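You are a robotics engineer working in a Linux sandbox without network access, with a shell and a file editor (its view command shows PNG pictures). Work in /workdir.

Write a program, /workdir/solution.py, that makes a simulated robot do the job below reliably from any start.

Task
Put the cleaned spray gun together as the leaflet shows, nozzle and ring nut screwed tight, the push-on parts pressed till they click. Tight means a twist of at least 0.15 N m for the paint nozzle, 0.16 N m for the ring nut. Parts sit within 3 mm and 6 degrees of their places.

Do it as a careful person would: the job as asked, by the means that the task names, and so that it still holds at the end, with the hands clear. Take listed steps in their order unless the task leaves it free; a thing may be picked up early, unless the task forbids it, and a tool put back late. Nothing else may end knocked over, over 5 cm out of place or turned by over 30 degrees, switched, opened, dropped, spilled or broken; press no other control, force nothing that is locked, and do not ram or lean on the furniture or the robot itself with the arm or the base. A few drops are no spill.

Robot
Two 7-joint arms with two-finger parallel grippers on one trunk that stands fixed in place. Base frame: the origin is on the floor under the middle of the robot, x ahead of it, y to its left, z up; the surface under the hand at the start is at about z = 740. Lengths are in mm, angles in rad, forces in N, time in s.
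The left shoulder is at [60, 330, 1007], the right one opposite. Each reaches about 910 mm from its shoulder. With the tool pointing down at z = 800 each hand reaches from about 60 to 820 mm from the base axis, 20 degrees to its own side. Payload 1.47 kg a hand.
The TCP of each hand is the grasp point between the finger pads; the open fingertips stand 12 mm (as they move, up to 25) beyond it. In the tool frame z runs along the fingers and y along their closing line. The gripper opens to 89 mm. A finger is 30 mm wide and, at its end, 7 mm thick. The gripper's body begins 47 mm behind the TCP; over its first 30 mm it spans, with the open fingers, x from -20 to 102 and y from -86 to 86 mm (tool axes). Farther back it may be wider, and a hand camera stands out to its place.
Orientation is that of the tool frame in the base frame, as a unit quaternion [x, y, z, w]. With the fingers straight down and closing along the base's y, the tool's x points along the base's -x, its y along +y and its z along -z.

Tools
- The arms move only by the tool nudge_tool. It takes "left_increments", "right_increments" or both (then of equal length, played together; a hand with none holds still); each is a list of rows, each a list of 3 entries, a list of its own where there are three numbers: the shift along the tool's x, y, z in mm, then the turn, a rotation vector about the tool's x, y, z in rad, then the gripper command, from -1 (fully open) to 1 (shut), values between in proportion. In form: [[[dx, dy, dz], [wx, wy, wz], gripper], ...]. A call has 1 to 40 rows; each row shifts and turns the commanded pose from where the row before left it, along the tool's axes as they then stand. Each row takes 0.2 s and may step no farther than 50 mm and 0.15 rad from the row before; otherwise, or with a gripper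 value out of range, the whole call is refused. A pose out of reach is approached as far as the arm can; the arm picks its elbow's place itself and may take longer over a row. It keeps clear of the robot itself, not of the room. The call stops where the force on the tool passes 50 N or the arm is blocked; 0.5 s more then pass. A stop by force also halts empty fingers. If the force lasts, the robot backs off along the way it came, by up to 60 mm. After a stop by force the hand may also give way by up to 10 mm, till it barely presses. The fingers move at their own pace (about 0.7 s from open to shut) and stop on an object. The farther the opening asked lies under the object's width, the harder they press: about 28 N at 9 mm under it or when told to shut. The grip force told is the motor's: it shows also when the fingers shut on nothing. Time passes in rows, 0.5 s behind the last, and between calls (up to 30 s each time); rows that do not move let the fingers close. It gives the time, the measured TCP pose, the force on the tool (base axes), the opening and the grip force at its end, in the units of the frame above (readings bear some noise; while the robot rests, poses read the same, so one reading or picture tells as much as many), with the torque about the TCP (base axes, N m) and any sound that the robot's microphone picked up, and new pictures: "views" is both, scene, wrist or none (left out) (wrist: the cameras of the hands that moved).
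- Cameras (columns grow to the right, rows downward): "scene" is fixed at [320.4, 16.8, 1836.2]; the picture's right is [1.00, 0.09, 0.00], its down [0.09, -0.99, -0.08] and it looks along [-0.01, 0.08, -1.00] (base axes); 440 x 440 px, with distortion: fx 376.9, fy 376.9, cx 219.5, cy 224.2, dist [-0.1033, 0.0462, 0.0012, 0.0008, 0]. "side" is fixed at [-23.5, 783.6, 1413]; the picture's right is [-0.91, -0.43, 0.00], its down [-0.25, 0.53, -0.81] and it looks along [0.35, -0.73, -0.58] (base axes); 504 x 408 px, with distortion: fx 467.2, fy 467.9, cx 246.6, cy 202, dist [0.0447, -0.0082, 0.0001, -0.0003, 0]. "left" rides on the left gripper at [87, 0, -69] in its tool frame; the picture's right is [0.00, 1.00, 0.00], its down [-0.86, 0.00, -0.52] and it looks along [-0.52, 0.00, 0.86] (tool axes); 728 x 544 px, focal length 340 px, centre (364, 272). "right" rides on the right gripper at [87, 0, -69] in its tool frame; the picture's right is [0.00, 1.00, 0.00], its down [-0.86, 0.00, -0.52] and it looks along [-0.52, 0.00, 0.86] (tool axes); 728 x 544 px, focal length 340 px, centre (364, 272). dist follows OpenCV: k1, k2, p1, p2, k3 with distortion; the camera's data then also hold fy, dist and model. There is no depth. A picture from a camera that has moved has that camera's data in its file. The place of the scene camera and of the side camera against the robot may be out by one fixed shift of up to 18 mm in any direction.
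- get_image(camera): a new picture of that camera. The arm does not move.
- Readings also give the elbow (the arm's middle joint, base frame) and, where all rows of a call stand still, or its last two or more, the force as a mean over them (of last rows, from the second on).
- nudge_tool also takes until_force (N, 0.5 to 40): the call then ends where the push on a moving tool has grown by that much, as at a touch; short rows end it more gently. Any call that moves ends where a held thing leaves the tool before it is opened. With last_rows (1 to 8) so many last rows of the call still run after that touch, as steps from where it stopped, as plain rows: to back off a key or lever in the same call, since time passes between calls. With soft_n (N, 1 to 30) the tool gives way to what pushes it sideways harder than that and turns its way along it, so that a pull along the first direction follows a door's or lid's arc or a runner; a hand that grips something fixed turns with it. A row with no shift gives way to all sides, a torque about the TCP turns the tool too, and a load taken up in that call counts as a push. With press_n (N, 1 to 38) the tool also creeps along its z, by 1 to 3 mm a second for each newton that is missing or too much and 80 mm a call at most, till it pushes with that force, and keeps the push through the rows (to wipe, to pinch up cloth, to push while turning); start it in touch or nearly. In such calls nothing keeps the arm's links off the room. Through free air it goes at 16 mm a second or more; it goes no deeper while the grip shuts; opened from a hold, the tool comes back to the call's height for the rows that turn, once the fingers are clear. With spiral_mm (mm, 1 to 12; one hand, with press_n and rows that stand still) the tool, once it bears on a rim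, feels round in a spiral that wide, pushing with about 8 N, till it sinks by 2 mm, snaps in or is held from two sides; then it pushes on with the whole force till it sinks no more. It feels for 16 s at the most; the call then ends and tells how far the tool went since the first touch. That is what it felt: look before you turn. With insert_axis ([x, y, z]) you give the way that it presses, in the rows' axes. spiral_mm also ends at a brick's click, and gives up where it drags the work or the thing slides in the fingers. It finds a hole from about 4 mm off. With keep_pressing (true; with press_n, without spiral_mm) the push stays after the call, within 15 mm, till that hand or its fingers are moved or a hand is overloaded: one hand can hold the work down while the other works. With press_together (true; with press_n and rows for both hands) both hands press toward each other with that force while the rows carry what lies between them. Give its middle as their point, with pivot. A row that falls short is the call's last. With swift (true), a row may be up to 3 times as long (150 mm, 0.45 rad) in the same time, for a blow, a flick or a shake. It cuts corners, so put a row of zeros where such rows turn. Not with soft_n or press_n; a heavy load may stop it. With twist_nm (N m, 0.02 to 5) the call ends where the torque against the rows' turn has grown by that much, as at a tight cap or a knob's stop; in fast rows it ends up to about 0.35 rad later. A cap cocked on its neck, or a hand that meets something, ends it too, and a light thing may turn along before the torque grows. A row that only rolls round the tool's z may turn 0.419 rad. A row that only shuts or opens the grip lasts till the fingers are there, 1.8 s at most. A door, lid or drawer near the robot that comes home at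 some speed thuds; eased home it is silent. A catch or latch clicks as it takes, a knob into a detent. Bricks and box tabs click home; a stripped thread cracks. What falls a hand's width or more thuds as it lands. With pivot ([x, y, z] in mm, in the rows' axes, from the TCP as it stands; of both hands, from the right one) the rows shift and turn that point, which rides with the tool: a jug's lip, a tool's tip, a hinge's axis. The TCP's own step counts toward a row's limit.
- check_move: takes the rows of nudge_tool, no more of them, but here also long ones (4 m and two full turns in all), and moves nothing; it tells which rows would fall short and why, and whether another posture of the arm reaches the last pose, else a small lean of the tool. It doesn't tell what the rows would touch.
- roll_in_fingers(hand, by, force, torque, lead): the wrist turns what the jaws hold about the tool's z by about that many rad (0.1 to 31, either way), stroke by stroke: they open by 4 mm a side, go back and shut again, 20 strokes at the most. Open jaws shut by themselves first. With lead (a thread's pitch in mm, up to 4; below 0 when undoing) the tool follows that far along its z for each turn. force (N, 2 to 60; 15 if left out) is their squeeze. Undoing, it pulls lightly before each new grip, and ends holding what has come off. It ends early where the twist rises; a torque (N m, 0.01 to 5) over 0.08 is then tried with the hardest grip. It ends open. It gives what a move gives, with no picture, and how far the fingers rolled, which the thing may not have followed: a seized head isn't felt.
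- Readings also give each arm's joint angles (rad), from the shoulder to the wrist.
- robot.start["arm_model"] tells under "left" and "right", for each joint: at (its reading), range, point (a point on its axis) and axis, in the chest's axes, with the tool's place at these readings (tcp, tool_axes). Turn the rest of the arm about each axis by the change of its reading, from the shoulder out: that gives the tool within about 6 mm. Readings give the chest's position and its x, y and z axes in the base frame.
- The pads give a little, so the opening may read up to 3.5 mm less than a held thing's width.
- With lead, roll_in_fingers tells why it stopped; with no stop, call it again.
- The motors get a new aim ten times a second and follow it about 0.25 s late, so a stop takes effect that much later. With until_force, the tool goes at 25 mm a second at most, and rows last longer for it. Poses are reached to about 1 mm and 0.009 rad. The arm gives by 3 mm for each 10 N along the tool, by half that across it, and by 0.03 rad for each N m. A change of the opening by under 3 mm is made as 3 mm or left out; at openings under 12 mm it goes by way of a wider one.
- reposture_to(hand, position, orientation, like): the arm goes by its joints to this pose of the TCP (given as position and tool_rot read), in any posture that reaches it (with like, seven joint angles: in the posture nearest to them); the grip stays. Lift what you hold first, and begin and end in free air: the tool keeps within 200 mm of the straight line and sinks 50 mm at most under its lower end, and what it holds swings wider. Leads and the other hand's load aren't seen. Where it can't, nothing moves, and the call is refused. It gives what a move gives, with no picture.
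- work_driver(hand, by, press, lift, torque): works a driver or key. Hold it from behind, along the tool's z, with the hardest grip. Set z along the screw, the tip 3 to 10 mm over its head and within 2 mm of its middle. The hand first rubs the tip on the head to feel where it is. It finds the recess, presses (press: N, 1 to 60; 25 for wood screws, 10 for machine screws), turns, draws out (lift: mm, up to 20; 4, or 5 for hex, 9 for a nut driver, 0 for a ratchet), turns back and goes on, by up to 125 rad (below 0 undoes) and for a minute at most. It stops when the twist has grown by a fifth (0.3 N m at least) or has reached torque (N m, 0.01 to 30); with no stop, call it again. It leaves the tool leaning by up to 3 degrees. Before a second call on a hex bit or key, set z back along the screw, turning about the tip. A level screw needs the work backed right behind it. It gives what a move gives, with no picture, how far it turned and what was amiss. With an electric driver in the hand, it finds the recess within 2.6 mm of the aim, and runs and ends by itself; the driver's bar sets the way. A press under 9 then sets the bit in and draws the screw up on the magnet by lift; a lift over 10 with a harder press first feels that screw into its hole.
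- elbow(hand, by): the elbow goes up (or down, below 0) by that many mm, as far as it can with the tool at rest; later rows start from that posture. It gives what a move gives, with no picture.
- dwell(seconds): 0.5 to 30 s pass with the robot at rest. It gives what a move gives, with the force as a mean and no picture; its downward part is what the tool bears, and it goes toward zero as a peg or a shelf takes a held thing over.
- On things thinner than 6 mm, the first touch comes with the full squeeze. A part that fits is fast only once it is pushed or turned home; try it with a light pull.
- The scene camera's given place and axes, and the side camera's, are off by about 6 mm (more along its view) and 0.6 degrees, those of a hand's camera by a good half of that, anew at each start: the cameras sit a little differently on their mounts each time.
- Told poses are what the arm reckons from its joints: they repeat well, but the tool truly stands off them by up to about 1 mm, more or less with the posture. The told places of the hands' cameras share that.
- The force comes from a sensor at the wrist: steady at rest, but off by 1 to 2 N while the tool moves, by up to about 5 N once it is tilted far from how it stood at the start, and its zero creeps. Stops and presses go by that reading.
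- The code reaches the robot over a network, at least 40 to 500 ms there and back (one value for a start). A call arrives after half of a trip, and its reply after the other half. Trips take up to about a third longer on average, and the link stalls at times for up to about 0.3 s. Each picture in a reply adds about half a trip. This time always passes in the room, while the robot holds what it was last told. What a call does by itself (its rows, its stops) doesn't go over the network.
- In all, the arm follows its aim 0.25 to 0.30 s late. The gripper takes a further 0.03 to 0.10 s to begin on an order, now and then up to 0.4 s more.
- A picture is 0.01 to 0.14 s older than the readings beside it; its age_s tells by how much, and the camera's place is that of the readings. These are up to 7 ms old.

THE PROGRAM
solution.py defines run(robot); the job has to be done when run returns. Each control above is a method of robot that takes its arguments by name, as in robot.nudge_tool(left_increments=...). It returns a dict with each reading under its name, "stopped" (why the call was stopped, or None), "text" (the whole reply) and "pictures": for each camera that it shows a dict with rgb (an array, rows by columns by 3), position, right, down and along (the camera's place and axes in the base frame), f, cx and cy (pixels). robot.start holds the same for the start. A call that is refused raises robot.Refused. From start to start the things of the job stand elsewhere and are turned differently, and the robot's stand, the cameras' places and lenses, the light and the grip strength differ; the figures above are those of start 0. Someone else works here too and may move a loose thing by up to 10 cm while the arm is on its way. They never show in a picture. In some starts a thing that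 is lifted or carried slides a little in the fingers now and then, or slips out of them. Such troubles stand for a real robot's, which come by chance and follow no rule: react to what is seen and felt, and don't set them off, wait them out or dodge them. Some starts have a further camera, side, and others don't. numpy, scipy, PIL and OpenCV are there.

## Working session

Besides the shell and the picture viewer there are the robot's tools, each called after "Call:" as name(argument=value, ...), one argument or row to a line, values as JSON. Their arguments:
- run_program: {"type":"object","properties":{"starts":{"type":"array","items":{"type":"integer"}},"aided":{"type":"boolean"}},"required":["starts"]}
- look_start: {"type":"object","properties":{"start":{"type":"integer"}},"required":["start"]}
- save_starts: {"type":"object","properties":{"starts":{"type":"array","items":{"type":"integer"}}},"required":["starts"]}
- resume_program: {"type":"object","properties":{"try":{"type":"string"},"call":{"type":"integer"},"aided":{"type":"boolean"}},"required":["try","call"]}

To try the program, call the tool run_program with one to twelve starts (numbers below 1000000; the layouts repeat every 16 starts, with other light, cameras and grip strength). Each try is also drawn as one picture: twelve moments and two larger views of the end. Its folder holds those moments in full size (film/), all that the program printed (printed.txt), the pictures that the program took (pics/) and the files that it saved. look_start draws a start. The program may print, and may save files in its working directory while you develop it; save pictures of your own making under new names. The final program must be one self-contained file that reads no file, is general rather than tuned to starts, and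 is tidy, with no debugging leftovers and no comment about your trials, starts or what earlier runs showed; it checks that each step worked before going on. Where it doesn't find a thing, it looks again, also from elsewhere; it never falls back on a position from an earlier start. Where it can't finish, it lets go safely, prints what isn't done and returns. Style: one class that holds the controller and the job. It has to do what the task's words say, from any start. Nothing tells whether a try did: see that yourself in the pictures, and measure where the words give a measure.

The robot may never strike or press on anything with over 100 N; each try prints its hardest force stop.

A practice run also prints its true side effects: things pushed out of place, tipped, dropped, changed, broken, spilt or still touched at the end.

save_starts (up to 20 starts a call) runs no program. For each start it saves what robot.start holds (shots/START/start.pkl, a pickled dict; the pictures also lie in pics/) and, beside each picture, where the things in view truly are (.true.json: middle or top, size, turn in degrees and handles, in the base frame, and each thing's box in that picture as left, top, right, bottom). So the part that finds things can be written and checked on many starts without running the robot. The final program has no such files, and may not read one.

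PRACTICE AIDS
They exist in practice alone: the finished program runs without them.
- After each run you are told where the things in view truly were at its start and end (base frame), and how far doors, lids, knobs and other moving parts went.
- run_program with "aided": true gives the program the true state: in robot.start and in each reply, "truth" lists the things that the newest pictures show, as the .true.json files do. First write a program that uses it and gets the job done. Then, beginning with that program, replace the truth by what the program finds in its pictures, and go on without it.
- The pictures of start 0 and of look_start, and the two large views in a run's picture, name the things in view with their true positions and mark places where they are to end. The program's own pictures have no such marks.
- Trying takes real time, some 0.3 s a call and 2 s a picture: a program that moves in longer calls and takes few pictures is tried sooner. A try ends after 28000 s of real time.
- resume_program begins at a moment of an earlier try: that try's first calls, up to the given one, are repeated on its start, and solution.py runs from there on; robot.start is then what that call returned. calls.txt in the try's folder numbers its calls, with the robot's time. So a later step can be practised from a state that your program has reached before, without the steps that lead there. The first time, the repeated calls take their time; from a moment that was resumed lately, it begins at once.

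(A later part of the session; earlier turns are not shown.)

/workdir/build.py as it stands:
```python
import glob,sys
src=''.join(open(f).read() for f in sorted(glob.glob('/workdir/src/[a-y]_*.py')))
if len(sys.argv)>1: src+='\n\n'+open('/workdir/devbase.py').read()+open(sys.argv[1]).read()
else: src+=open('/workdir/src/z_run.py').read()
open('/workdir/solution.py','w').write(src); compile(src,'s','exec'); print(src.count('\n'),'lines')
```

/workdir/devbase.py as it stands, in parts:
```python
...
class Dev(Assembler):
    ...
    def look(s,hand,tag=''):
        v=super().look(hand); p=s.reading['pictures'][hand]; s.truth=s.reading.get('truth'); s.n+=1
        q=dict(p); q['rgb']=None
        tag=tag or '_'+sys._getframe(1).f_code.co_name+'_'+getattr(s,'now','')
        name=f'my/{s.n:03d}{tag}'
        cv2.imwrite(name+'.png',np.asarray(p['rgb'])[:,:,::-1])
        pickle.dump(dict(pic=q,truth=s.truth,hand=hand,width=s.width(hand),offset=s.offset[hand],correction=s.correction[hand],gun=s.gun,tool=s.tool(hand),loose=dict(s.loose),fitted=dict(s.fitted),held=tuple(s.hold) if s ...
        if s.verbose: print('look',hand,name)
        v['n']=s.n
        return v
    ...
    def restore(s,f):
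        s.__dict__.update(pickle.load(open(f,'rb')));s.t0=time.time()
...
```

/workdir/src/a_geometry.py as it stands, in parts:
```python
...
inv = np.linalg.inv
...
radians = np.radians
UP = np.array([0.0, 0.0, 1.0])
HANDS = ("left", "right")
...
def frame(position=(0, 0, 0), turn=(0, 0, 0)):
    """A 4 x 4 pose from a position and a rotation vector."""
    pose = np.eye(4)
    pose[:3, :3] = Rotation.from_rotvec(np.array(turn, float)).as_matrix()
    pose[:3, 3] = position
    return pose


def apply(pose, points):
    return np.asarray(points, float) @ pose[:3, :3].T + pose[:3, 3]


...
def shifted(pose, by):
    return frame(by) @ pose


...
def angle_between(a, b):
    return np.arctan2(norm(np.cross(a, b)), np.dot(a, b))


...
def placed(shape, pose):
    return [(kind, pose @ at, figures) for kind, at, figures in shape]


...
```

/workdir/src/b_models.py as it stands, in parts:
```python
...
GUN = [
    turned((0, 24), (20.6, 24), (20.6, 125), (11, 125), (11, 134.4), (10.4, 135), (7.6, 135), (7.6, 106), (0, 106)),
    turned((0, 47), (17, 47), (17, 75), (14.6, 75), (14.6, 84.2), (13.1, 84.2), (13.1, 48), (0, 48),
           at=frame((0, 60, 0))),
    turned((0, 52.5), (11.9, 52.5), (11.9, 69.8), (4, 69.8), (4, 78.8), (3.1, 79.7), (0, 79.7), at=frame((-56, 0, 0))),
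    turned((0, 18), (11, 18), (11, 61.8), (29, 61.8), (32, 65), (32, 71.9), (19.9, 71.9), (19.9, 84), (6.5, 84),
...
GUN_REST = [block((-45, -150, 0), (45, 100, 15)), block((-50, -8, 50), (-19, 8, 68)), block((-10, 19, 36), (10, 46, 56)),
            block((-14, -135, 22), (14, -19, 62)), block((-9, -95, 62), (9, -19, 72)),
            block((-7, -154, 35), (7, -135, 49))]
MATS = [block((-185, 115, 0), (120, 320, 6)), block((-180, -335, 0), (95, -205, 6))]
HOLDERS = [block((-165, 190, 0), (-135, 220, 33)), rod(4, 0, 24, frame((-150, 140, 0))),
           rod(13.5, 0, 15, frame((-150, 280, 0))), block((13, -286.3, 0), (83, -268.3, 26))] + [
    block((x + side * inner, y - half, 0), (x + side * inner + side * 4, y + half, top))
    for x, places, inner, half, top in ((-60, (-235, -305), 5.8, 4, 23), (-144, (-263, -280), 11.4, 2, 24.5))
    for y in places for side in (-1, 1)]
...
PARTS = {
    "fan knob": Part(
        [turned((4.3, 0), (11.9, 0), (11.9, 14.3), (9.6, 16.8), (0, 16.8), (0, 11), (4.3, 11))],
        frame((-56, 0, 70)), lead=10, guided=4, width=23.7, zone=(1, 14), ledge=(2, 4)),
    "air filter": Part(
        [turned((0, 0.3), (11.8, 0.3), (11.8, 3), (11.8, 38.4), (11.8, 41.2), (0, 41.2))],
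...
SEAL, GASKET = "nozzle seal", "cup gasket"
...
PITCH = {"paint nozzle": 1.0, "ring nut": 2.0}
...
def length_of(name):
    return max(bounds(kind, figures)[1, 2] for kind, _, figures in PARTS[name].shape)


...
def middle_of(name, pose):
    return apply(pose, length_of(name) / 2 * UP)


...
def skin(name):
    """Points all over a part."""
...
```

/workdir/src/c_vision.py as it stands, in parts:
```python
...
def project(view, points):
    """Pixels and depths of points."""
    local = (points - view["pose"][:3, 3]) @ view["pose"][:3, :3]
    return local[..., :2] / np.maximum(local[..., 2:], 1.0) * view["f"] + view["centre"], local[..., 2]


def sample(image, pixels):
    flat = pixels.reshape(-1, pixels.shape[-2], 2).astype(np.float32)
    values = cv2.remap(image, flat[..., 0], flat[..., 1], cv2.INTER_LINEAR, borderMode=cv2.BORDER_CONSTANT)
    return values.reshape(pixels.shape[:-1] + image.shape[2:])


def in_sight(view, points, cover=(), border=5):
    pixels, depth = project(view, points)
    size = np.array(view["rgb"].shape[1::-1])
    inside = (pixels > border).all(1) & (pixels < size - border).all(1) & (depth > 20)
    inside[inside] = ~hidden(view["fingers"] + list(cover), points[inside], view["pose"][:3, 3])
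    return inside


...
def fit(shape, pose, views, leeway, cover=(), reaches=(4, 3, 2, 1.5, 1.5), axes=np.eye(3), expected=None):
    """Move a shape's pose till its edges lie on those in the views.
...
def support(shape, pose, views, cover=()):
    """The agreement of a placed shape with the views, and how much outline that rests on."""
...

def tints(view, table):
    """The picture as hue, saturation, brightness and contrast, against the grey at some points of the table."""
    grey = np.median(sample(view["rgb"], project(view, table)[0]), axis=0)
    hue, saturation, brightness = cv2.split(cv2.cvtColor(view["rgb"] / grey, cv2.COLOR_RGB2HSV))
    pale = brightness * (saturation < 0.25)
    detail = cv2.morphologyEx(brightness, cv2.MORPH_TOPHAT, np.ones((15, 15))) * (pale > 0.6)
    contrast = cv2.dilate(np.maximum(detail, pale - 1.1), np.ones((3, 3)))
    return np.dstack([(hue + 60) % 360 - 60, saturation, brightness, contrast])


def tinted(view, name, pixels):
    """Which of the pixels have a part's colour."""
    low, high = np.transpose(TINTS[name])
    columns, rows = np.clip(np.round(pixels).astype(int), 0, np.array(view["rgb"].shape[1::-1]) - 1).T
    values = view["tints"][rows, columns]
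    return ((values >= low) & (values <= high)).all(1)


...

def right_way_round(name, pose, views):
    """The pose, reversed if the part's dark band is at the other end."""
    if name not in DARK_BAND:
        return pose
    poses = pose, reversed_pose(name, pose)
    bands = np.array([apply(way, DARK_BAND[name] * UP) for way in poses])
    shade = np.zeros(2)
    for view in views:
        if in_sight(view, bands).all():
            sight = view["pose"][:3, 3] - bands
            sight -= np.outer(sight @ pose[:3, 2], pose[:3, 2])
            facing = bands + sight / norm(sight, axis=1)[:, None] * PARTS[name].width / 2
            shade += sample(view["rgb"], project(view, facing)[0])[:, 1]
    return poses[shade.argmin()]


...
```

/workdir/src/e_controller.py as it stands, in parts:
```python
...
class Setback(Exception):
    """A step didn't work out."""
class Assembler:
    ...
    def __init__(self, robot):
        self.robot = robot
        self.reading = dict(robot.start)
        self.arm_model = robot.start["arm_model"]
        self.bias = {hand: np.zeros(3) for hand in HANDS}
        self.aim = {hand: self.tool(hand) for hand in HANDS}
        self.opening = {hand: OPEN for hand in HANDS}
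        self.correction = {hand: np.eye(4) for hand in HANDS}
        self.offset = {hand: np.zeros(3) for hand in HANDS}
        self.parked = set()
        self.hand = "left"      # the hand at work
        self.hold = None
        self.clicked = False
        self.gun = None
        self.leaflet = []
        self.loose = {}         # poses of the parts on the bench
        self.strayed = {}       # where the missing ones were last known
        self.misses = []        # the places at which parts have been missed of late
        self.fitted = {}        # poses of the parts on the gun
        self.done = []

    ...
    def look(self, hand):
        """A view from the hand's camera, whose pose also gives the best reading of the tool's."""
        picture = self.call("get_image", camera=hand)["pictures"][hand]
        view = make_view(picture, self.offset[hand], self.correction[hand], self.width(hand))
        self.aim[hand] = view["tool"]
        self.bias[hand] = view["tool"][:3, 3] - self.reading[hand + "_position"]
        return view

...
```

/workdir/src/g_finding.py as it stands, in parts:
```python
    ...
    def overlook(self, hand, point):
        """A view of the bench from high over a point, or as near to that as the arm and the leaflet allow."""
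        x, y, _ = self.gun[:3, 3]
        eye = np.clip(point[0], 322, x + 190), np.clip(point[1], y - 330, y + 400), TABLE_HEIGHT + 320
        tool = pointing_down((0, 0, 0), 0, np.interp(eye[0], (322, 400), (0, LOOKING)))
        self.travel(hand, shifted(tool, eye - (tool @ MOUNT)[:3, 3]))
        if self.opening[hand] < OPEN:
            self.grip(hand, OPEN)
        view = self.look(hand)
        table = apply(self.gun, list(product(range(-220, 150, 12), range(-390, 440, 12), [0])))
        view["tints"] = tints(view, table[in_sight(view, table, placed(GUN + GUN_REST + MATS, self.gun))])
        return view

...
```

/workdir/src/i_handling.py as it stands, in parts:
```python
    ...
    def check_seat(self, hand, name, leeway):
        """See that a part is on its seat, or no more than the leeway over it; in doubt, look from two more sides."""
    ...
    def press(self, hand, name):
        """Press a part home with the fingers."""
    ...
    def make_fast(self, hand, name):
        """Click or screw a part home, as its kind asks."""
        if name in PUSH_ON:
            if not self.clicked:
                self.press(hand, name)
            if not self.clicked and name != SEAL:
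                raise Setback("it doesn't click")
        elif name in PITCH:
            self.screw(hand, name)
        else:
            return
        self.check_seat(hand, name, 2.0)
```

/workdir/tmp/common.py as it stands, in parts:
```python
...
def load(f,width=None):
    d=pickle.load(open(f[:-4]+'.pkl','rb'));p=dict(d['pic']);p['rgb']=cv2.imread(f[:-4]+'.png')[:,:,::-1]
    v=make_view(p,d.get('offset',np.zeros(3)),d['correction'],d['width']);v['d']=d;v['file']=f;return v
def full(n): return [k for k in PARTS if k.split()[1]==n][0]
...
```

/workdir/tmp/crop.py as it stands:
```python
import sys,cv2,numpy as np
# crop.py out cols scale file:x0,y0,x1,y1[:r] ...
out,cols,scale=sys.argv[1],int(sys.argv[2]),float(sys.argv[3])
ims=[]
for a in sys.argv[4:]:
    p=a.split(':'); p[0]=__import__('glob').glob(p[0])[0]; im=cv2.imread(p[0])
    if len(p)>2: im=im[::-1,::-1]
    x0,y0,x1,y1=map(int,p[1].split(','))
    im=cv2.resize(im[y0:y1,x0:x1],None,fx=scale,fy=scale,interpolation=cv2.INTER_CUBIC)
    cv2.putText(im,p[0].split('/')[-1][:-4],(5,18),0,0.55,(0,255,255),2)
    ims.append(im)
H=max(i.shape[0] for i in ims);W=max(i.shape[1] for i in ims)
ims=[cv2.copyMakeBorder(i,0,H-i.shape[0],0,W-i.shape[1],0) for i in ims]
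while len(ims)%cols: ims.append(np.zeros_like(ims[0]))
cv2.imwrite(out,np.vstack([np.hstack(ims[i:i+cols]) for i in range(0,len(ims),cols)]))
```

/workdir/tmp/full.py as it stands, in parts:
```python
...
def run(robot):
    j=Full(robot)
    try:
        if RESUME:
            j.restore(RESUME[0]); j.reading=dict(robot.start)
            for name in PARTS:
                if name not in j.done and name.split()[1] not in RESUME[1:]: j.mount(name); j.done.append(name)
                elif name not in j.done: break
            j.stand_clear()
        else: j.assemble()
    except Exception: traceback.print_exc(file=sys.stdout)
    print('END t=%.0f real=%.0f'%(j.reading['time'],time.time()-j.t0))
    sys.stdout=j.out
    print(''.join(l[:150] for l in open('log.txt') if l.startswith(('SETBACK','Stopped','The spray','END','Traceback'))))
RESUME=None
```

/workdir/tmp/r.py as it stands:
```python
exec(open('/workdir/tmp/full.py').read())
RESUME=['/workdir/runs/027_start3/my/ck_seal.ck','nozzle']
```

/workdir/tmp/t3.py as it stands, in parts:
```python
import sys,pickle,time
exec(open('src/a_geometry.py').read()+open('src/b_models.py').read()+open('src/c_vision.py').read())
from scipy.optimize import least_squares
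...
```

```bash
cd /workdir; ./lg 039 170 | grep -v -e '^move .* True' -e '^look' -e watch | head -120
```

```text
===== filter cover t=474 real=0
CHECKPOINT cover 335 474.7
   >> nudge_tool STOP10
move left False [473.23  19.88 859.85] [-0.17 -0.61  1.61] [-1.  -0.4  0.3] {'until_force': 2.5} STOP10 [0.532, 0.281, 0.117, 2.007, -0.044, 0.85, 0.148]
   pushed 0.3 [-12.    8.3  33.3] False
SETBACK filter cover it doesn't click
   >> nudge_tool STOP10
move left False [473.23  19.88 859.85] [ 0.05 -0.59  2.13] [-1.1 -0.5  0.2] {'until_force': 2.5} STOP10 [0.524, 0.288, 0.127, 1.997, -0.049, 0.864, 0.154]
   pushed 0.2 [-13.7   8.5  32.6] False
SETBACK filter cover it doesn't click
   >> nudge_tool STOP10
move left False [473.23  19.88 859.85] [-0.13 -0.56  1.93] [-0.8 -0.2  0.3] {'until_force': 2.5} STOP10 [0.51, 0.283, 0.138, 2.004, -0.044, 0.855, 0.147]
   pushed 0.1 [-13.4   8.4  32.8] False
SETBACK filter cover it doesn't click
   >> nudge_tool STOP10
move left False [473.23  19.88 859.85] [-0.16 -0.24  2.57] [-0.5 -0.4  0.5] {'until_force': 2.5} STOP10 [0.504, 0.286, 0.147, 1.998, -0.056, 0.864, 0.155]
   pushed 0.2 [-14.2  10.3  33.1] False
SETBACK filter cover it doesn't click
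   >> nudge_tool STOP10
move left False [473.23  19.88 859.85] [-0.27 -0.02  2.19] [-0.8 -0.3  0.4] {'until_force': 2.5} STOP10 [0.497, 0.286, 0.154, 2.0, -0.058, 0.862, 0.166]
   pushed 0.2 [-14.1  10.2  33.3] False
SETBACK filter cover it doesn't click
   >> nudge_tool STOP10
move left False [473.23  19.88 859.85] [ 0.27 -0.4   1.75] [-1.  -0.4  0.5] {'until_force': 2.5} STOP10 [0.487, 0.29, 0.162, 1.995, -0.054, 0.866, 0.154]
   pushed 0.3 [-13.3  10.2  33.9] False
SETBACK filter cover it doesn't click
   >> nudge_tool STOP10
move left False [473.23  19.88 859.85] [ 0.46 -0.15  1.72] [-1.  -0.7  0.3] {'until_force': 2.5} STOP10 [0.482, 0.286, 0.169, 2.002, -0.065, 0.857, 0.161]
   pushed 0.1 [-13.2  10.1  33.9] False
SETBACK filter cover it doesn't click
   >> nudge_tool STOP10
move left False [473.23  19.88 859.85] [-0.36 -0.6   2.34] [-1.  -0.1  0.2] {'until_force': 2.5} STOP10 [0.476, 0.29, 0.176, 1.995, -0.068, 0.867, 0.166]
   pushed 0.4 [-13.8   8.7  32.7] False
SETBACK filter cover it doesn't click
   >> nudge_tool STOP10
move left False [473.23  19.88 859.85] [0.57 0.5  1.82] [-1.  -0.3  0.3] {'until_force': 2.5} STOP10 [0.466, 0.286, 0.183, 2.004, -0.061, 0.855, 0.159]
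   pushed 0.2 [-14.7  10.2  33.1] False
SETBACK filter cover it doesn't click
   >> nudge_tool STOP10
move left False [473.23  19.88 859.85] [ 0.54 -0.54  2.23] [-1.4 -0.4  0.1] {'until_force': 2.5} STOP10 [0.464, 0.293, 0.188, 1.991, -0.072, 0.869, 0.169]
   pushed 0.3 [-12.6   8.5  33.4] False
SETBACK filter cover it doesn't click
   >> nudge_tool STOP10
move left False [473.23  19.88 859.85] [-1.01 -0.14  2.02] [-1.  -0.5  0.4] {'until_force': 2.5} STOP10 [0.459, 0.286, 0.195, 2.002, -0.073, 0.86, 0.171]
   pushed 0.2 [-14.7  10.3  33.1] False
SETBACK filter cover it doesn't click
   >> nudge_tool STOP10
move left False [473.23  19.88 859.85] [-0.12  0.25  1.7 ] [-0.8 -0.2  0.4] {'until_force': 2.5} STOP10 [0.454, 0.284, 0.201, 2.005, -0.075, 0.857, 0.171]
   pushed 0.2 [-13.2  11.7  33.1] False
SETBACK filter cover it doesn't click
   >> nudge_tool STOP10
move left False [473.23  19.88 859.85] [0.13 0.03 1.89] [-0.9 -0.4  0.2] {'until_force': 2.5} STOP10 [0.449, 0.29, 0.204, 1.997, -0.079, 0.864, 0.173]
   pushed 0.2 [-14.4  10.2  32.9] False
SETBACK filter cover it doesn't click
   >> nudge_tool STOP10
move left False [473.23  19.88 859.85] [0.04 0.5  2.17] [-0.8 -0.5 -0.1] {'until_force': 2.5} STOP10 [0.443, 0.288, 0.209, 2.0, -0.079, 0.864, 0.171]
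   pushed 0.2 [-12.3  10.   32.4] False
SETBACK filter cover it doesn't click
   >> nudge_tool STOP10
move left False [473.23  19.88 859.85] [-0.43 -0.22  2.42] [-0.5 -0.4  0.2] {'until_force': 2.5} STOP10 [0.44, 0.288, 0.215, 2.002, -0.08, 0.862, 0.175]
   pushed 0.2 [-14.2  10.4  33.1] False
SETBACK filter cover it doesn't click
   >> nudge_tool STOP10
move left False [473.23  19.88 859.85] [-0.26  0.15  2.23] [-0.5 -0.7  0.3] {'until_force': 2.5} STOP10 [0.436, 0.29, 0.218, 2.0, -0.082, 0.862, 0.175]
   pushed 0.2 [-14.4  10.2  33.1] False
SETBACK filter cover it doesn't click
   >> nudge_tool STOP10
move left False [473.23  19.88 859.85] [-0.01  0.15  1.99] [-0.8 -0.5  0.1] {'until_force': 2.5} STOP10 [0.431, 0.29, 0.223, 2.0, -0.084, 0.862, 0.176]
   pushed 0.2 [-14.4  10.1  32.7] False
SETBACK filter cover it doesn't click
   >> nudge_tool STOP11
move left False [473.23  19.88 859.85] [ 0.44 -0.65  2.06] [-0.5 -0.5  0. ] {'until_force': 2.5} STOP11 [0.426, 0.295, 0.229, 1.993, -0.079, 0.869, 0.171]
   pushed 0.3 [-14.4  10.1  32.8] False
SETBACK filter cover it doesn't click
   >> nudge_tool STOP10
move left False [473.23  19.88 859.85] [0.21 0.2  2.19] [-1.1 -0.4  0.2] {'until_force': 2.5} STOP10 [0.424, 0.29, 0.23, 2.0, -0.087, 0.864, 0.176]
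   pushed 0.2 [-12.    9.6  32.3] False
SETBACK filter cover it doesn't click
   >> nudge_tool STOP10
move left False [473.23  19.88 859.85] [-0.35 -0.32  2.03] [-0.9 -0.7  0.2] {'until_force': 2.5} STOP10 [0.422, 0.29, 0.234, 2.0, -0.087, 0.862, 0.18]
   pushed 0.2 [-14.7  10.2  33.1] False
SETBACK filter cover it doesn't click
   >> nudge_tool STOP10
move left False [473.23  19.88 859.85] [0.06 0.02 1.45] [-1.2 -0.2  0.1] {'until_force': 2.5} STOP10 [0.419, 0.291, 0.236, 1.998, -0.089, 0.862, 0.187]
   pushed 0.2 [-14.4  10.6  33.2] False
SETBACK filter cover it doesn't click
   >> nudge_tool STOP10
move left False [473.23  19.88 859.85] [0.56 0.26 2.03] [-0.9 -0.5  0.3] {'until_force': 2.5} STOP10 [0.419, 0.29, 0.239, 2.002, -0.096, 0.86, 0.185]
   pushed 0.2 [-12.6  10.3  32.9] False
SETBACK filter cover it doesn't click
   >> nudge_tool STOP10
move left False [473.23  19.88 859.85] [ 0.19 -0.04  2.23] [-0.9 -0.5  0.2] {'until_force': 2.5} STOP10 [0.412, 0.29, 0.243, 2.002, -0.084, 0.86, 0.178]
   pushed 0.2 [-14.7  10.6  33.3] False
SETBACK filter cover it doesn't click
   >> nudge_tool STOP10
move left False [473.23  19.88 859.85] [0.18 0.13 2.09] [-1.1 -0.2  0.4] {'until_force': 2.5} STOP10 [0.41, 0.29, 0.246, 2.002, -0.093, 0.86, 0.178]
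   pushed 0.2 [-14.4  10.6  33.2] False
SETBACK filter cover it doesn't click
Traceback (most recent call last):
  File "<string>", line 32, in run
  File "<string>", line 7, in mount
  File "solution.py", line 1759, in mount
    raise Setback(f"{name}: {setback}")
<run_path>.Setback: filter cover: it doesn't click
END t=1084 real=235
```

```bash
cd /workdir; python3 - <<'E'
def sub(f,a,b,n=1):
    s=open(f).read(); assert s.count(a)>=1,(f,a); open(f,'w').write(s.replace(a,b) if n==0 else s.replace(a,b,n))
sub('tmp/full.py',"j.restore(RESUME[0]); j.reading=dict(robot.start)\n","j.restore(RESUME[0]); j.reading=dict(robot.start); j.done=list(j.fitted)\n")
sub('tmp/full.py',"""    print(''.join(l[:150] for l in open('log.txt') if l.startswith(('SETBACK','Stopped','The spray','END','Traceback'))))""","""    L=[l.strip()[:90] for l in open('log.txt') if l.startswith(('SETBACK','Stopped','The spray','END','Traceback'))]
    print(' | '.join(dict.fromkeys(L)).replace('SETBACK ','')[-500:])""")
sub('src/i_handling.py','''            if not self.clicked:
                self.press(hand, name)
            if not self.clicked and name != SEAL:
                raise Setback("it doesn't click")
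''','''            for _ in range(2):
                if not self.clicked:
                    self.press(hand, name)
''')
sub('src/i_handling.py','''        self.check_seat(hand, name, 2.0)
''','''        self.check_seat(hand, name, 2.0 if self.clicked or name in PITCH else 1.0)
''')
E
python3 build.py tmp/r.py
```

```text
1829 lines
```

Call:
resume_program(
  try="027_start3",
  call=334,
  aided=true,
)

```text
start 3: the program ran to its end; ended at 798 s after 240 calls; force stops 0; side effects: none; picture: runs/040_start3/film.png
truly, at the start (base frame, mm): valve spring middle [473.0, 211.0, 764.0], turned 81.0 degrees; valve stem middle [476.0, 99.0, 772.0], turned 140.0 degrees; nozzle seal middle [325.0, 240.0, 757.0], turned -90.0 degrees; air baffle middle [362.0, 13.0, 746.0], turned -118.0 degrees; air cap middle [646.0, 278.0, 761.0], turned 146.0 degrees; air filter middle [561.0, 201.0, 767.0], turned 96.0 degrees; paint nozzle middle [514.0, 323.0, 754.0], turned 43.0 degrees; ring nut middle [420.0, 153.0, 760.0], turned -85.0 degrees; filter cover middle [331.0, 357.0, 750.0], turned 12.0 degrees; fan knob middle [534.0, -13.0, 748.0], turned 62.0 degrees; cup gasket middle [523.0, -317.0, 775.0], turned -180.0 degrees; suction tube middle [414.0, -310.0, 763.0], turned 0.0 degrees; tube strainer middle [331.0, -314.0, 764.0], turned 180.0 degrees; flow cup middle [510.0, 460.0, 781.0], turned -90.0 degrees; paint sieve middle [410.0, 460.0, 762.0], turned -90.0 degrees; bubble level middle [330.0, 460.0, 759.0], turned -90.0 degrees
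truly, at the end (base frame, mm): valve spring middle [475.0, -39.0, 863.0], turned 45.0 degrees; valve stem middle [474.0, -40.0, 882.0], turned 170.0 degrees; nozzle seal middle [475.0, -40.0, 867.0], turned -98.0 degrees; air baffle middle [362.0, 13.0, 746.0], turned -118.0 degrees; air cap middle [646.0, 278.0, 761.0], turned 146.0 degrees; paint nozzle middle [514.0, 323.0, 754.0], turned 43.0 degrees; ring nut middle [420.0, 153.0, 760.0], turned -85.0 degrees; filter cover middle [475.0, 20.0, 827.0], turned -48.0 degrees; fan knob middle [419.0, -40.0, 819.0], turned -162.0 degrees; cup gasket middle [523.0, -317.0, 775.0], turned -180.0 degrees; suction tube middle [414.0, -310.0, 763.0], turned 0.0 degrees; tube strainer middle [331.0, -314.0, 764.0], turned 180.0 degrees; paint sieve middle [410.0, 460.0, 762.0], turned -90.0 degrees; bubble level middle [330.0, 460.0, 759.0], turned -90.0 degrees; flow cup middle [510.0, 460.0, 781.0], turned -90.0 degrees; stopwatch middle [330.0, 605.0, 749.0], turned -102.0 degrees
nozzle seal it doesn't sit in its place | END t=798 real=165
```

```bash
cd /workdir; ./lg 040 170 | grep -v -e '^move .* True' -e '^look' -e watch -e 'STOP[0-9]*$' | head -70
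```

```text
===== nozzle seal t=474 real=0
CHECKPOINT seal 335 474.7
  SEARCH ['nozzle seal']
   candidate nozzle seal 1.06 [-85.96 281.24   7.71] [-0. -0.  1.]
   candidate nozzle seal 0.44 [-147.71  281.08   16.87] [-0. -0.  1.]
move left False [387.19 240.87 767.67] [-0.17 -0.09  2.23] [-0.8  0.   0.2] {'until_force': 2} STOP11 [0.384, 0.016, -0.12, 2.712, 0.005, 0.417, -0.007]
   touched -0.383465826270708 [-0.8  0.   0.2]
  TRUE seat miss [-0.37 -2.88 14.25] tilt 47 yaw -108.0
  seat nozzle seal score 0.33 height 4.7 tilt 25.9 [-0.39 -0.03] yaw -30.1
  TRUE seat miss [-0.37 -2.88 14.25] tilt 47 yaw -108.0
  seat nozzle seal score 0.36 height 5.7 tilt 4.7 [-0.26 -0.05] yaw 0.1
move left False [473.37 -40.12 892.52] [ 0.29 -1.02  5.3 ] [-0.6 -1.2  0.5] {'until_force': 2.5} STOP10 [0.66, 0.356, 0.077, 1.784, -0.026, 1.007, 0.483]
   >> nudge_tool stopped in row 1 (left hand): the held thing left the tool
   pushed 7.3 [-0.7 -2.   0.9] False
move left False [473.37 -40.12 892.52] [ 0.37 -0.64  4.73] [-0.5 -1.5  0.3] {'until_force': 2.5} STOP11 [0.653, 0.356, 0.084, 1.784, -0.03, 1.007, 0.485]
   >> nudge_tool stopped in row 1 (left hand): the held thing left the tool
   pushed 7.1 [-0.4 -2.   0.5] False
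  TRUE seat miss [ 0.63 -3.88 14.25] tilt 48 yaw -83.0
  seat nozzle seal score 0.33 height 4.6 tilt 27.7 [-0.19  0.39] yaw -28.4
  TRUE seat miss [ 0.63 -3.88 14.25] tilt 48 yaw -83.0
  seat nozzle seal score 0.34 height 3.1 tilt 3.6 [ 0.18 -0.13] yaw 0.0
SETBACK nozzle seal it doesn't sit in its place
  TRUE seat miss [ 0.63 -3.88 14.25] tilt 48 yaw -83.0
  seat nozzle seal score 0.35 height 4.7 tilt 0.9 [0.02 0.18] yaw 0.0
  TRUE seat miss [ 0.63 -3.88 14.25] tilt 48 yaw -83.0
  seat nozzle seal score 0.37 height 3.4 tilt 3.1 [-0.15  0.02] yaw 0.1
move left False [473.37 -40.12 892.52] [-0.18 -1.13  3.79] [-0.6 -1.2  0.5] {'until_force': 2.5} STOP12 [0.634, 0.358, 0.108, 1.785, -0.044, 1.004, 0.492]
   >> nudge_tool stopped in row 1 (left hand): the held thing left the tool
   pushed 5.6 [-0.6 -2.2  0.6] False
move left False [473.37 -40.12 892.52] [ 0.09 -0.5   5.29] [-0.8 -1.1  0.2] {'until_force': 2.5} STOP12 [0.632, 0.354, 0.112, 1.787, -0.051, 1.004, 0.504]
   >> nudge_tool stopped in row 1 (left hand): the held thing left the tool
   pushed 7.6 [-0.6 -2.   0.6] False
  TRUE seat miss [ 0.63 -3.88 14.25] tilt 49 yaw -81.0
  seat nozzle seal score 0.35 height 5.3 tilt 26.3 [0.47 0.36] yaw -60.0
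  TRUE seat miss [ 0.63 -3.88 14.25] tilt 49 yaw -81.0
  seat nozzle seal score 0.36 height 2.5 tilt 2.9 [ 0.07 -0.09] yaw -0.0
SETBACK nozzle seal it doesn't sit in its place
  TRUE seat miss [ 0.63 -3.88 14.25] tilt 49 yaw -81.0
  seat nozzle seal score 0.35 height 5.7 tilt 20.3 [-0.51  1.14] yaw -148.5
  TRUE seat miss [ 0.63 -3.88 14.25] tilt 49 yaw -81.0
  seat nozzle seal score 0.41 height 8.4 tilt 22.3 [0.44 0.18] yaw -117.9
  CMP located nozzle seal err [-0.27  3.54 -5.96] tilt est 22.3 true 49.0
  CMP gripped w=30.5 s0=0.29 nozzle seal err [ 0.02  3.76 -7.01] tilt est 22.3 true 50.0
   track stayed 0.35 score 0.37
  CMP held w=30.5 s0=0.29 nozzle seal err [ 0.52  3.85 -6.89] tilt est 22.3 true 49.0
   track stayed 0.35 score 0.37
  CMP held w=30.5 s0=0.29 nozzle seal err [-0.69  1.12 -8.16] tilt est 0.2 true 30.0
   track stayed 0.39 score 0.41
  CMP held w=30.5 s0=0.29 nozzle seal err [-1.6   0.39 -7.96] tilt est 0.1 true 30.0
   inserted to 3.3 of 7 [-1.3  0.   1.6]
  TRUE seat miss [ 1.63  0.12 -0.75] tilt 0 yaw -98.0
  seat nozzle seal score 0.65 height -0.5 tilt 0.2 [0.28 0.01] yaw 0.0
move left False [473.37 -40.12 892.52] [0.3  0.4  1.66] [-0.9 -0.3  0.3] {'until_force': 2.5} STOP13 [0.59, 0.356, 0.157, 1.798, -0.073, 0.991, 0.518]
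   pushed 0.5 [-13.1  10.2  33.7] False
   >> nudge_tool stopped in row 5 (left hand): the held thing left the tool
move left False [473.66 -39.72 894.19] [ 0.5 -0.7  0.2] [-0.6 -0.8  0.8]  stopped in row 5 (left hand): the held thing left the tool[0.588, 0.36, 0.159, 1.792, -0.072, 0.
move left False [473.37 -40.12 892.52] [ 0.31 -0.57  2.03] [-0.8 -0.3  0.4] {'until_force': 2.5} STOP13 [0.583, 0.358, 0.164, 1.796, -0.066, 0.993, 0.513]
   pushed 0.7 [-13.3  10.   33.9] False
   >> nudge_tool stopped in row 2 (left hand): the held thing left the tool
move left False [473.68 -40.69 900.36] [-0.5  0.3 -1. ] [-0.7 -0.4 -0.4]  stopped in row 2 (left hand): the held thing left the tool[0.583, 0.349, 0.164, 1.794, -0.07, 1.
  TRUE seat miss [ 1.63  0.12 -0.75] tilt 0 yaw -98.0
  seat nozzle seal score 0.68 height -0.6 tilt 0.4 [ 0.02 -0.34] yaw 0.0
END t=798 real=165
```

```bash
cd /workdir; ls runs/040_start3/my | grep png | tr '\n' ' '; python3 tmp/crop.py tmp/o.png 3 1.8 "runs/040_start3/my/106*png:244,140,484,380" "runs/040_start3/my/107*png:244,140,484,380" "runs/040_start3/my/108*png:244,140,484,380" "runs/040_start3/my/109*png:244,140,484,380" "runs/040_start3/my/110*png:244,140,484,380" "runs/040_start3/my/111*png:244,140,484,380"
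```

```text
092_overlook_seal.png 093_approach_seal.png 094_approach_seal.png 095_overlook_seal.png 096_overlook_seal.png 097_overlook_seal.png 098_overlook_seal.png 099_approach_seal.png 100_approach_seal.png 101_thread_seal_seal.png 102_check_seat_seal.png 103_views_round_seal.png 104_views_round_seal.png 105_press_seal.png 106_press_seal.png 107_check_seat_seal.png 108_views_round_seal.png 109_views_round_seal.png 110_regroup_seal.png 111_check_seat_seal.png 112_views_round_seal.png 113_views_round_seal.png 114_press_seal.png 115_press_seal.png 116_check_seat_seal.png 117_views_round_seal.png 118_views_round_seal.png 119_regroup_seal.png 120_check_seat_seal.png 121_views_round_seal.png 122_views_round_seal.png 123_close_on_seal.png 124_line_up_seal.png 125_line_up_seal.png 126_insert_seal.png 127_check_seat_seal.png 128_press_seal.png 129_press_seal.png 130_check_seat_seal.png 
```

View /workdir/tmp/o.png

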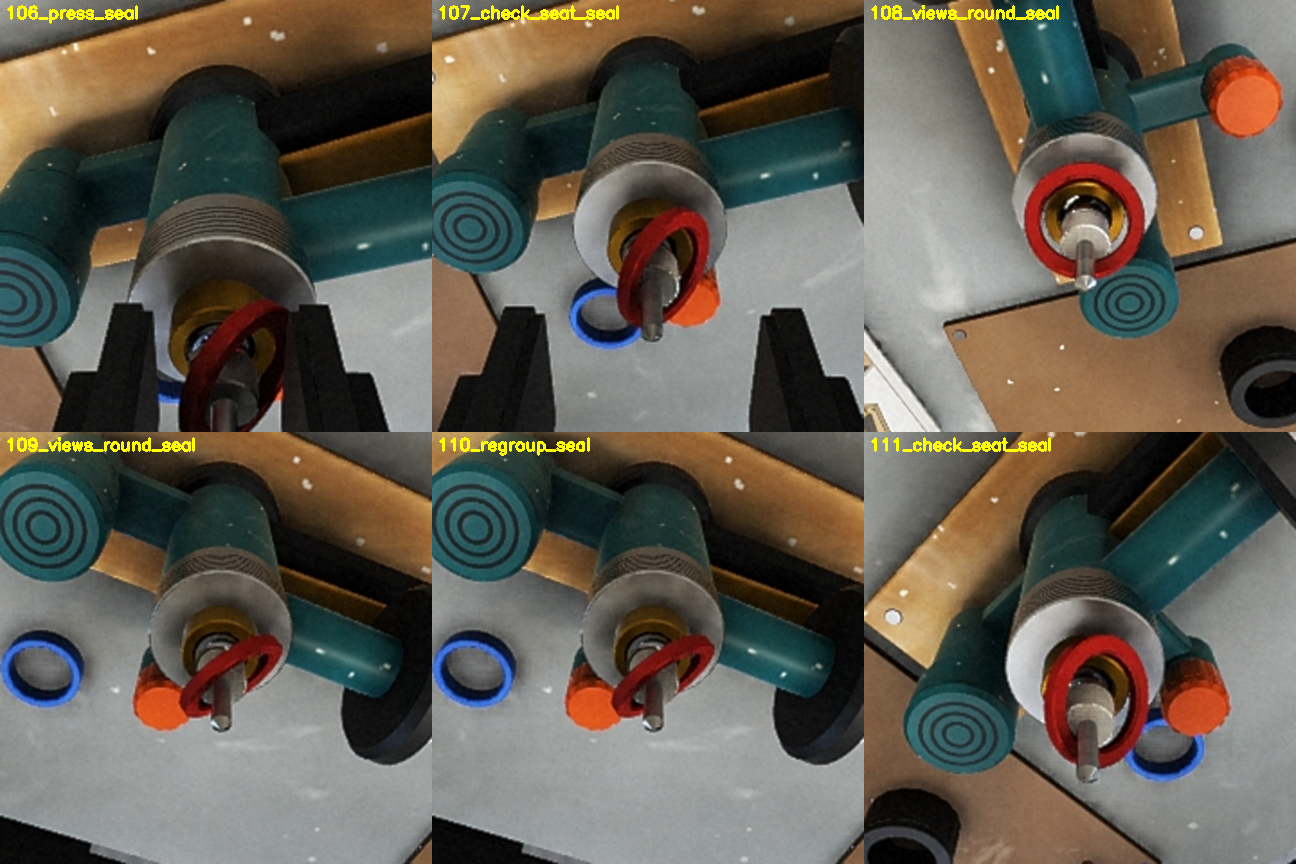

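```bash
cd /workdir; python3 - <<'E'
def sub(f,a,b,n=1):
    s=open(f).read(); assert s.count(a)>=1,(f,a); open(f,'w').write(s.replace(a,b) if n==0 else s.replace(a,b,n))
sub('src/c_vision.py','''def tints(view, table):
    """The picture as hue, saturation, brightness and contrast, against the grey at some points of the table."""
    grey = np.median(sample(view["rgb"], project(view, table)[0]), axis=0)
''','''def tints(view, grey):
    """The picture as hue, saturation, brightness and contrast, against the table's grey."""
''')
sub('src/c_vision.py','''def right_way_round(''','''def colour_share(name, pose, views, cover):
    """How much of a part that is in sight has its colour, from 0 to 1."""
    points = apply(pose, skin(name))[::3]
    found = [tinted(view, name, project(view, points[in_sight(view, points, cover)])[0]) for view in views]
    return sum(map(np.sum, found)) / (sum(map(len, found)) + 1)


def askew(name, seat, views):
    """The three poses, tilted over its seat, that put most of a part on its colour."""
    middle = frame(length_of(name) / 2 * UP)
    points, found = skin(name)[::len(skin(name)) // 70], []
    for tilt, yaw in product(radians(np.arange(7, 64, 7)), radians(np.arange(0, 360, 15))):
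        slope = np.array([np.cos(yaw), np.sin(yaw), 0])
        pose = seat @ middle @ frame(turn=tilt * np.cross(UP, slope)) @ inv(middle)
        offsets = [aside * slope + up * UP for aside in (-4, -2, 0, 2, 4, 6) for up in range(2, 32, 2)] @ seat[:3, :3].T
        moved = (apply(pose, points) + offsets[:, None]).reshape(-1, 3)
        shares = sum(tinted(view, name, project(view, moved)[0]).reshape(len(offsets), -1).mean(1) for view in views)
        found.append((shares.max(), shifted(pose, offsets[shares.argmax()])))
    return [pose for _, pose in sorted(found, key=lambda item: -item[0])[:3]]


def right_way_round(''')
sub('src/g_finding.py','''        view["tints"] = tints(view, table[in_sight(view, table, placed(GUN + GUN_REST + MATS, self.gun))])
''','''        table = table[in_sight(view, table, placed(GUN + GUN_REST + MATS, self.gun))]
        self.grey[hand] = np.median(sample(view["rgb"], project(view, table)[0]), axis=0)
        view["tints"] = tints(view, self.grey[hand])
''')
sub('src/e_controller.py','''        self.parked = set()
''','''        self.grey = {hand: np.float32([128, 128, 128]) for hand in HANDS}
        self.parked = set()
''')
sub('src/e_controller.py','''        self.aim[hand] = view["tool"]
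''','''        view["tints"] = tints(view, self.grey[hand])
        self.aim[hand] = view["tool"]
''')
sub('devbase.py',"leaflet=s.leaflet)","leaflet=s.leaflet,grey=s.grey[hand])")
E
cat >> tmp/common.py <<'E'
def grey_of(v):
    g=v['d']['gun'];table=apply(g,list(product(range(-220,150,12),range(-390,440,12),[0])))
    table=table[in_sight(v,table,placed(GUN+GUN_REST+MATS,g))]
    return np.median(sample(v['rgb'],project(v,table)[0]),axis=0)
def cover_of(d,n): return placed(GUN+GUN_REST[1:]+HOLDERS,d['gun'])+sum([placed(PARTS[m].shape,p) for m,p in {**d['loose'],**d['fitted']}.items() if m!=n],[])
def loadt(f,grey=None):
    v=load(f);v['tints']=tints(v,v['d'].get('grey') if grey is None else grey);return v
E
cat > tmp/t31.py <<'E'
exec(open('/workdir/tmp/common.py').read())
G={}
for f in sorted(glob.glob('runs/023_start3/my/*overlook*.png'))[:16]:
    v=load(f);G[v['d']['hand']]=grey_of(v);print(v['d']['hand'],G[v['d']['hand']],end='; ')
print()
for f in sorted(glob.glob('runs/023_start3/my/*.png')):
    k=f.split('/')[-1][4:-4]
    if not k.startswith(('put_on','make_fast','insert')): continue
    v=load(f);d=v['d'];v['tints']=tints(v,G[d['hand']]);n=full(k.split('_')[-1]);cover=cover_of(d,n)
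    pose=v['tool']@d['held'][1] if d['held'] else fit(PARTS[n].shape,d['gun']@PARTS[n].seat,[v],(1,1,3,.03,.03,.03),cover)
    print(k,'%.2f/%.2f'%(support(PARTS[n].shape,pose,[v],cover)[0],colour_share(n,pose,[v],cover)),end='; ')
print()
n=SEAL
for ids in ([102],[102,103,104],[107],[107,108,109],[111],[111,112,113],[127]):
    vs=[loadt(glob.glob('runs/040_start3/my/%d*png'%i)[0],G['left']) for i in ids];d=vs[0]['d'];cover=cover_of(d,n);seat=d['gun']@PARTS[n].seat
    t=time.time();gs=askew(n,seat,vs);dt=time.time()-t
    for g in gs+[seat]:
        p=fit(PARTS[n].shape,g,vs,(1.5,1.5,2,.1,.1,.1),cover)
        print(ids,'%.1fs %.2f/%.2f'%(dt,support(PARTS[n].shape,p,vs,cover)[0],colour_share(n,p,vs,cover)),middle_of(n,inv(d['gun'])@p),'%.0f'%np.degrees(angle_between(p[:3,2],UP)))
E
python3 tmp/t31.py
```

```text
right [172.5 167.5 156.1]; right [148.28 141.65 126.6 ]; right [148.33 143.51 133.37]; right [152.97 147.22 133.64]; right [163.58 160.4  150.1 ]; right [161.62 154.69 139.77]; left [173.35 176.76 175.99]; left [155.47 157.13 153.33]; left [167.24 170.44 169.22]; left [148.59 151.09 148.04]; right [152.22 146.3  132.32]; left [161.67 163.73 159.36]; left [159.56 161.84 159.3 ]; left [139.96 141.27 137.92]; left [159.68 161.89 159.96]; left [162.31 163.83 161.17]; 
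insert_knob 0.39/0.48; insert_knob 0.38/0.59; put_on_knob 0.67/0.93; make_fast_knob 0.60/0.80; insert_filter 0.29/0.03; put_on_filter 0.67/0.05; insert_cover 0.40/0.75; put_on_cover 0.47/0.85; make_fast_cover 0.49/0.89; insert_spring 0.38/0.44; insert_spring 0.30/0.15; put_on_spring 0.49/0.44; insert_stem 0.27/0.16; put_on_stem 0.23/0.62; insert_seal 0.08/0.00; insert_seal 0.03/0.00; insert_seal 0.03/0.00; put_on_seal 0.08/0.00; insert_nozzle 0.43/0.39; insert_nozzle 0.33/0.38; insert_nozzle 0.46/0.41; insert_nozzle 0.08/0.55; insert_nozzle 0.47/0.52; insert_nozzle 0.33/0.54; put_on_nozzle 0.55/0.77; make_fast_nozzle 0.49/0.73; insert_baffle 0.49/0.56; put_on_baffle 0.64/0.80; insert_cap 0.41/0.77; insert_cap 0.32/0.77; put_on_cap 0.44/0.89; insert_nut 0.31/0.89; insert_nut 0.25/0.85; put_on_nut 0.46/0.91; make_fast_nut 0.60/0.87; 
[102] 0.3s 0.21/0.39 [  0.55  -0.05 130.28] 64
[102] 0.3s 0.44/0.60 [ -3.21  -1.78 139.26] 33
[102] 0.3s 0.59/0.71 [ -2.38  -3.14 142.5 ] 47
[102] 0.3s 0.31/0.26 [ -0.52   0.17 126.74] 4
[102, 103, 104] 0.6s 0.59/0.75 [ -2.42  -2.99 142.35] 47
[102, 103, 104] 0.6s 0.44/0.75 [ -3.04  -1.96 139.03] 56
[102, 103, 104] 0.6s 0.59/0.74 [ -2.42  -2.99 142.34] 47
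[102, 103, 104] 0.6s 0.28/0.32 [ -0.39  -0.16 126.  ] 9
[107] 0.3s 0.18/0.65 [ -0.32  -0.4  135.26] 60
[107] 0.3s 0.11/0.40 [ -0.43   0.25 129.49] 61
[107] 0.3s 0.52/0.72 [ -0.59  -3.41 142.48] 49
[107] 0.3s 0.33/0.20 [  0.25  -0.29 125.62] 4
[107, 108, 109] 0.6s 0.50/0.73 [ -0.84  -2.73 140.35] 50
[107, 108, 109] 0.6s 0.44/0.71 [ -1.24  -2.37 138.78] 53
[107, 108, 109] 0.6s 0.48/0.68 [ -1.11  -3.44 141.7 ] 49
[107, 108, 109] 0.6s 0.35/0.40 [  0.43   0.18 128.29] 10
[111] 0.3s 0.55/0.57 [ -3.48   0.42 134.83] 57
[111] 0.3s 0.59/0.59 [ -1.64  -1.12 138.59] 56
[111] 0.3s 0.51/0.56 [ -3.74   0.23 134.17] 63
[111] 0.3s 0.30/0.33 [ -0.18   0.38 126.37] 4
[111, 112, 113] 0.6s 0.61/0.72 [ -1.    -3.52 141.79] 48
[111, 112, 113] 0.6s 0.50/0.72 [ -0.36  -2.33 140.06] 52
[111, 112, 113] 0.6s 0.61/0.72 [ -1.    -3.51 141.79] 48
[111, 112, 113] 0.6s 0.35/0.41 [  0.34   0.12 128.26] 11
[127] 0.3s 0.45/0.44 [ -1.01  -3.35 134.2 ] 56
[127] 0.3s 0.63/0.63 [ -0.88  -2.2  130.1 ] 5
[127] 0.3s 0.63/0.64 [  0.25  -0.36 126.83] 7
[127] 0.3s 0.63/0.62 [  0.35  -0.21 126.01] 2
```

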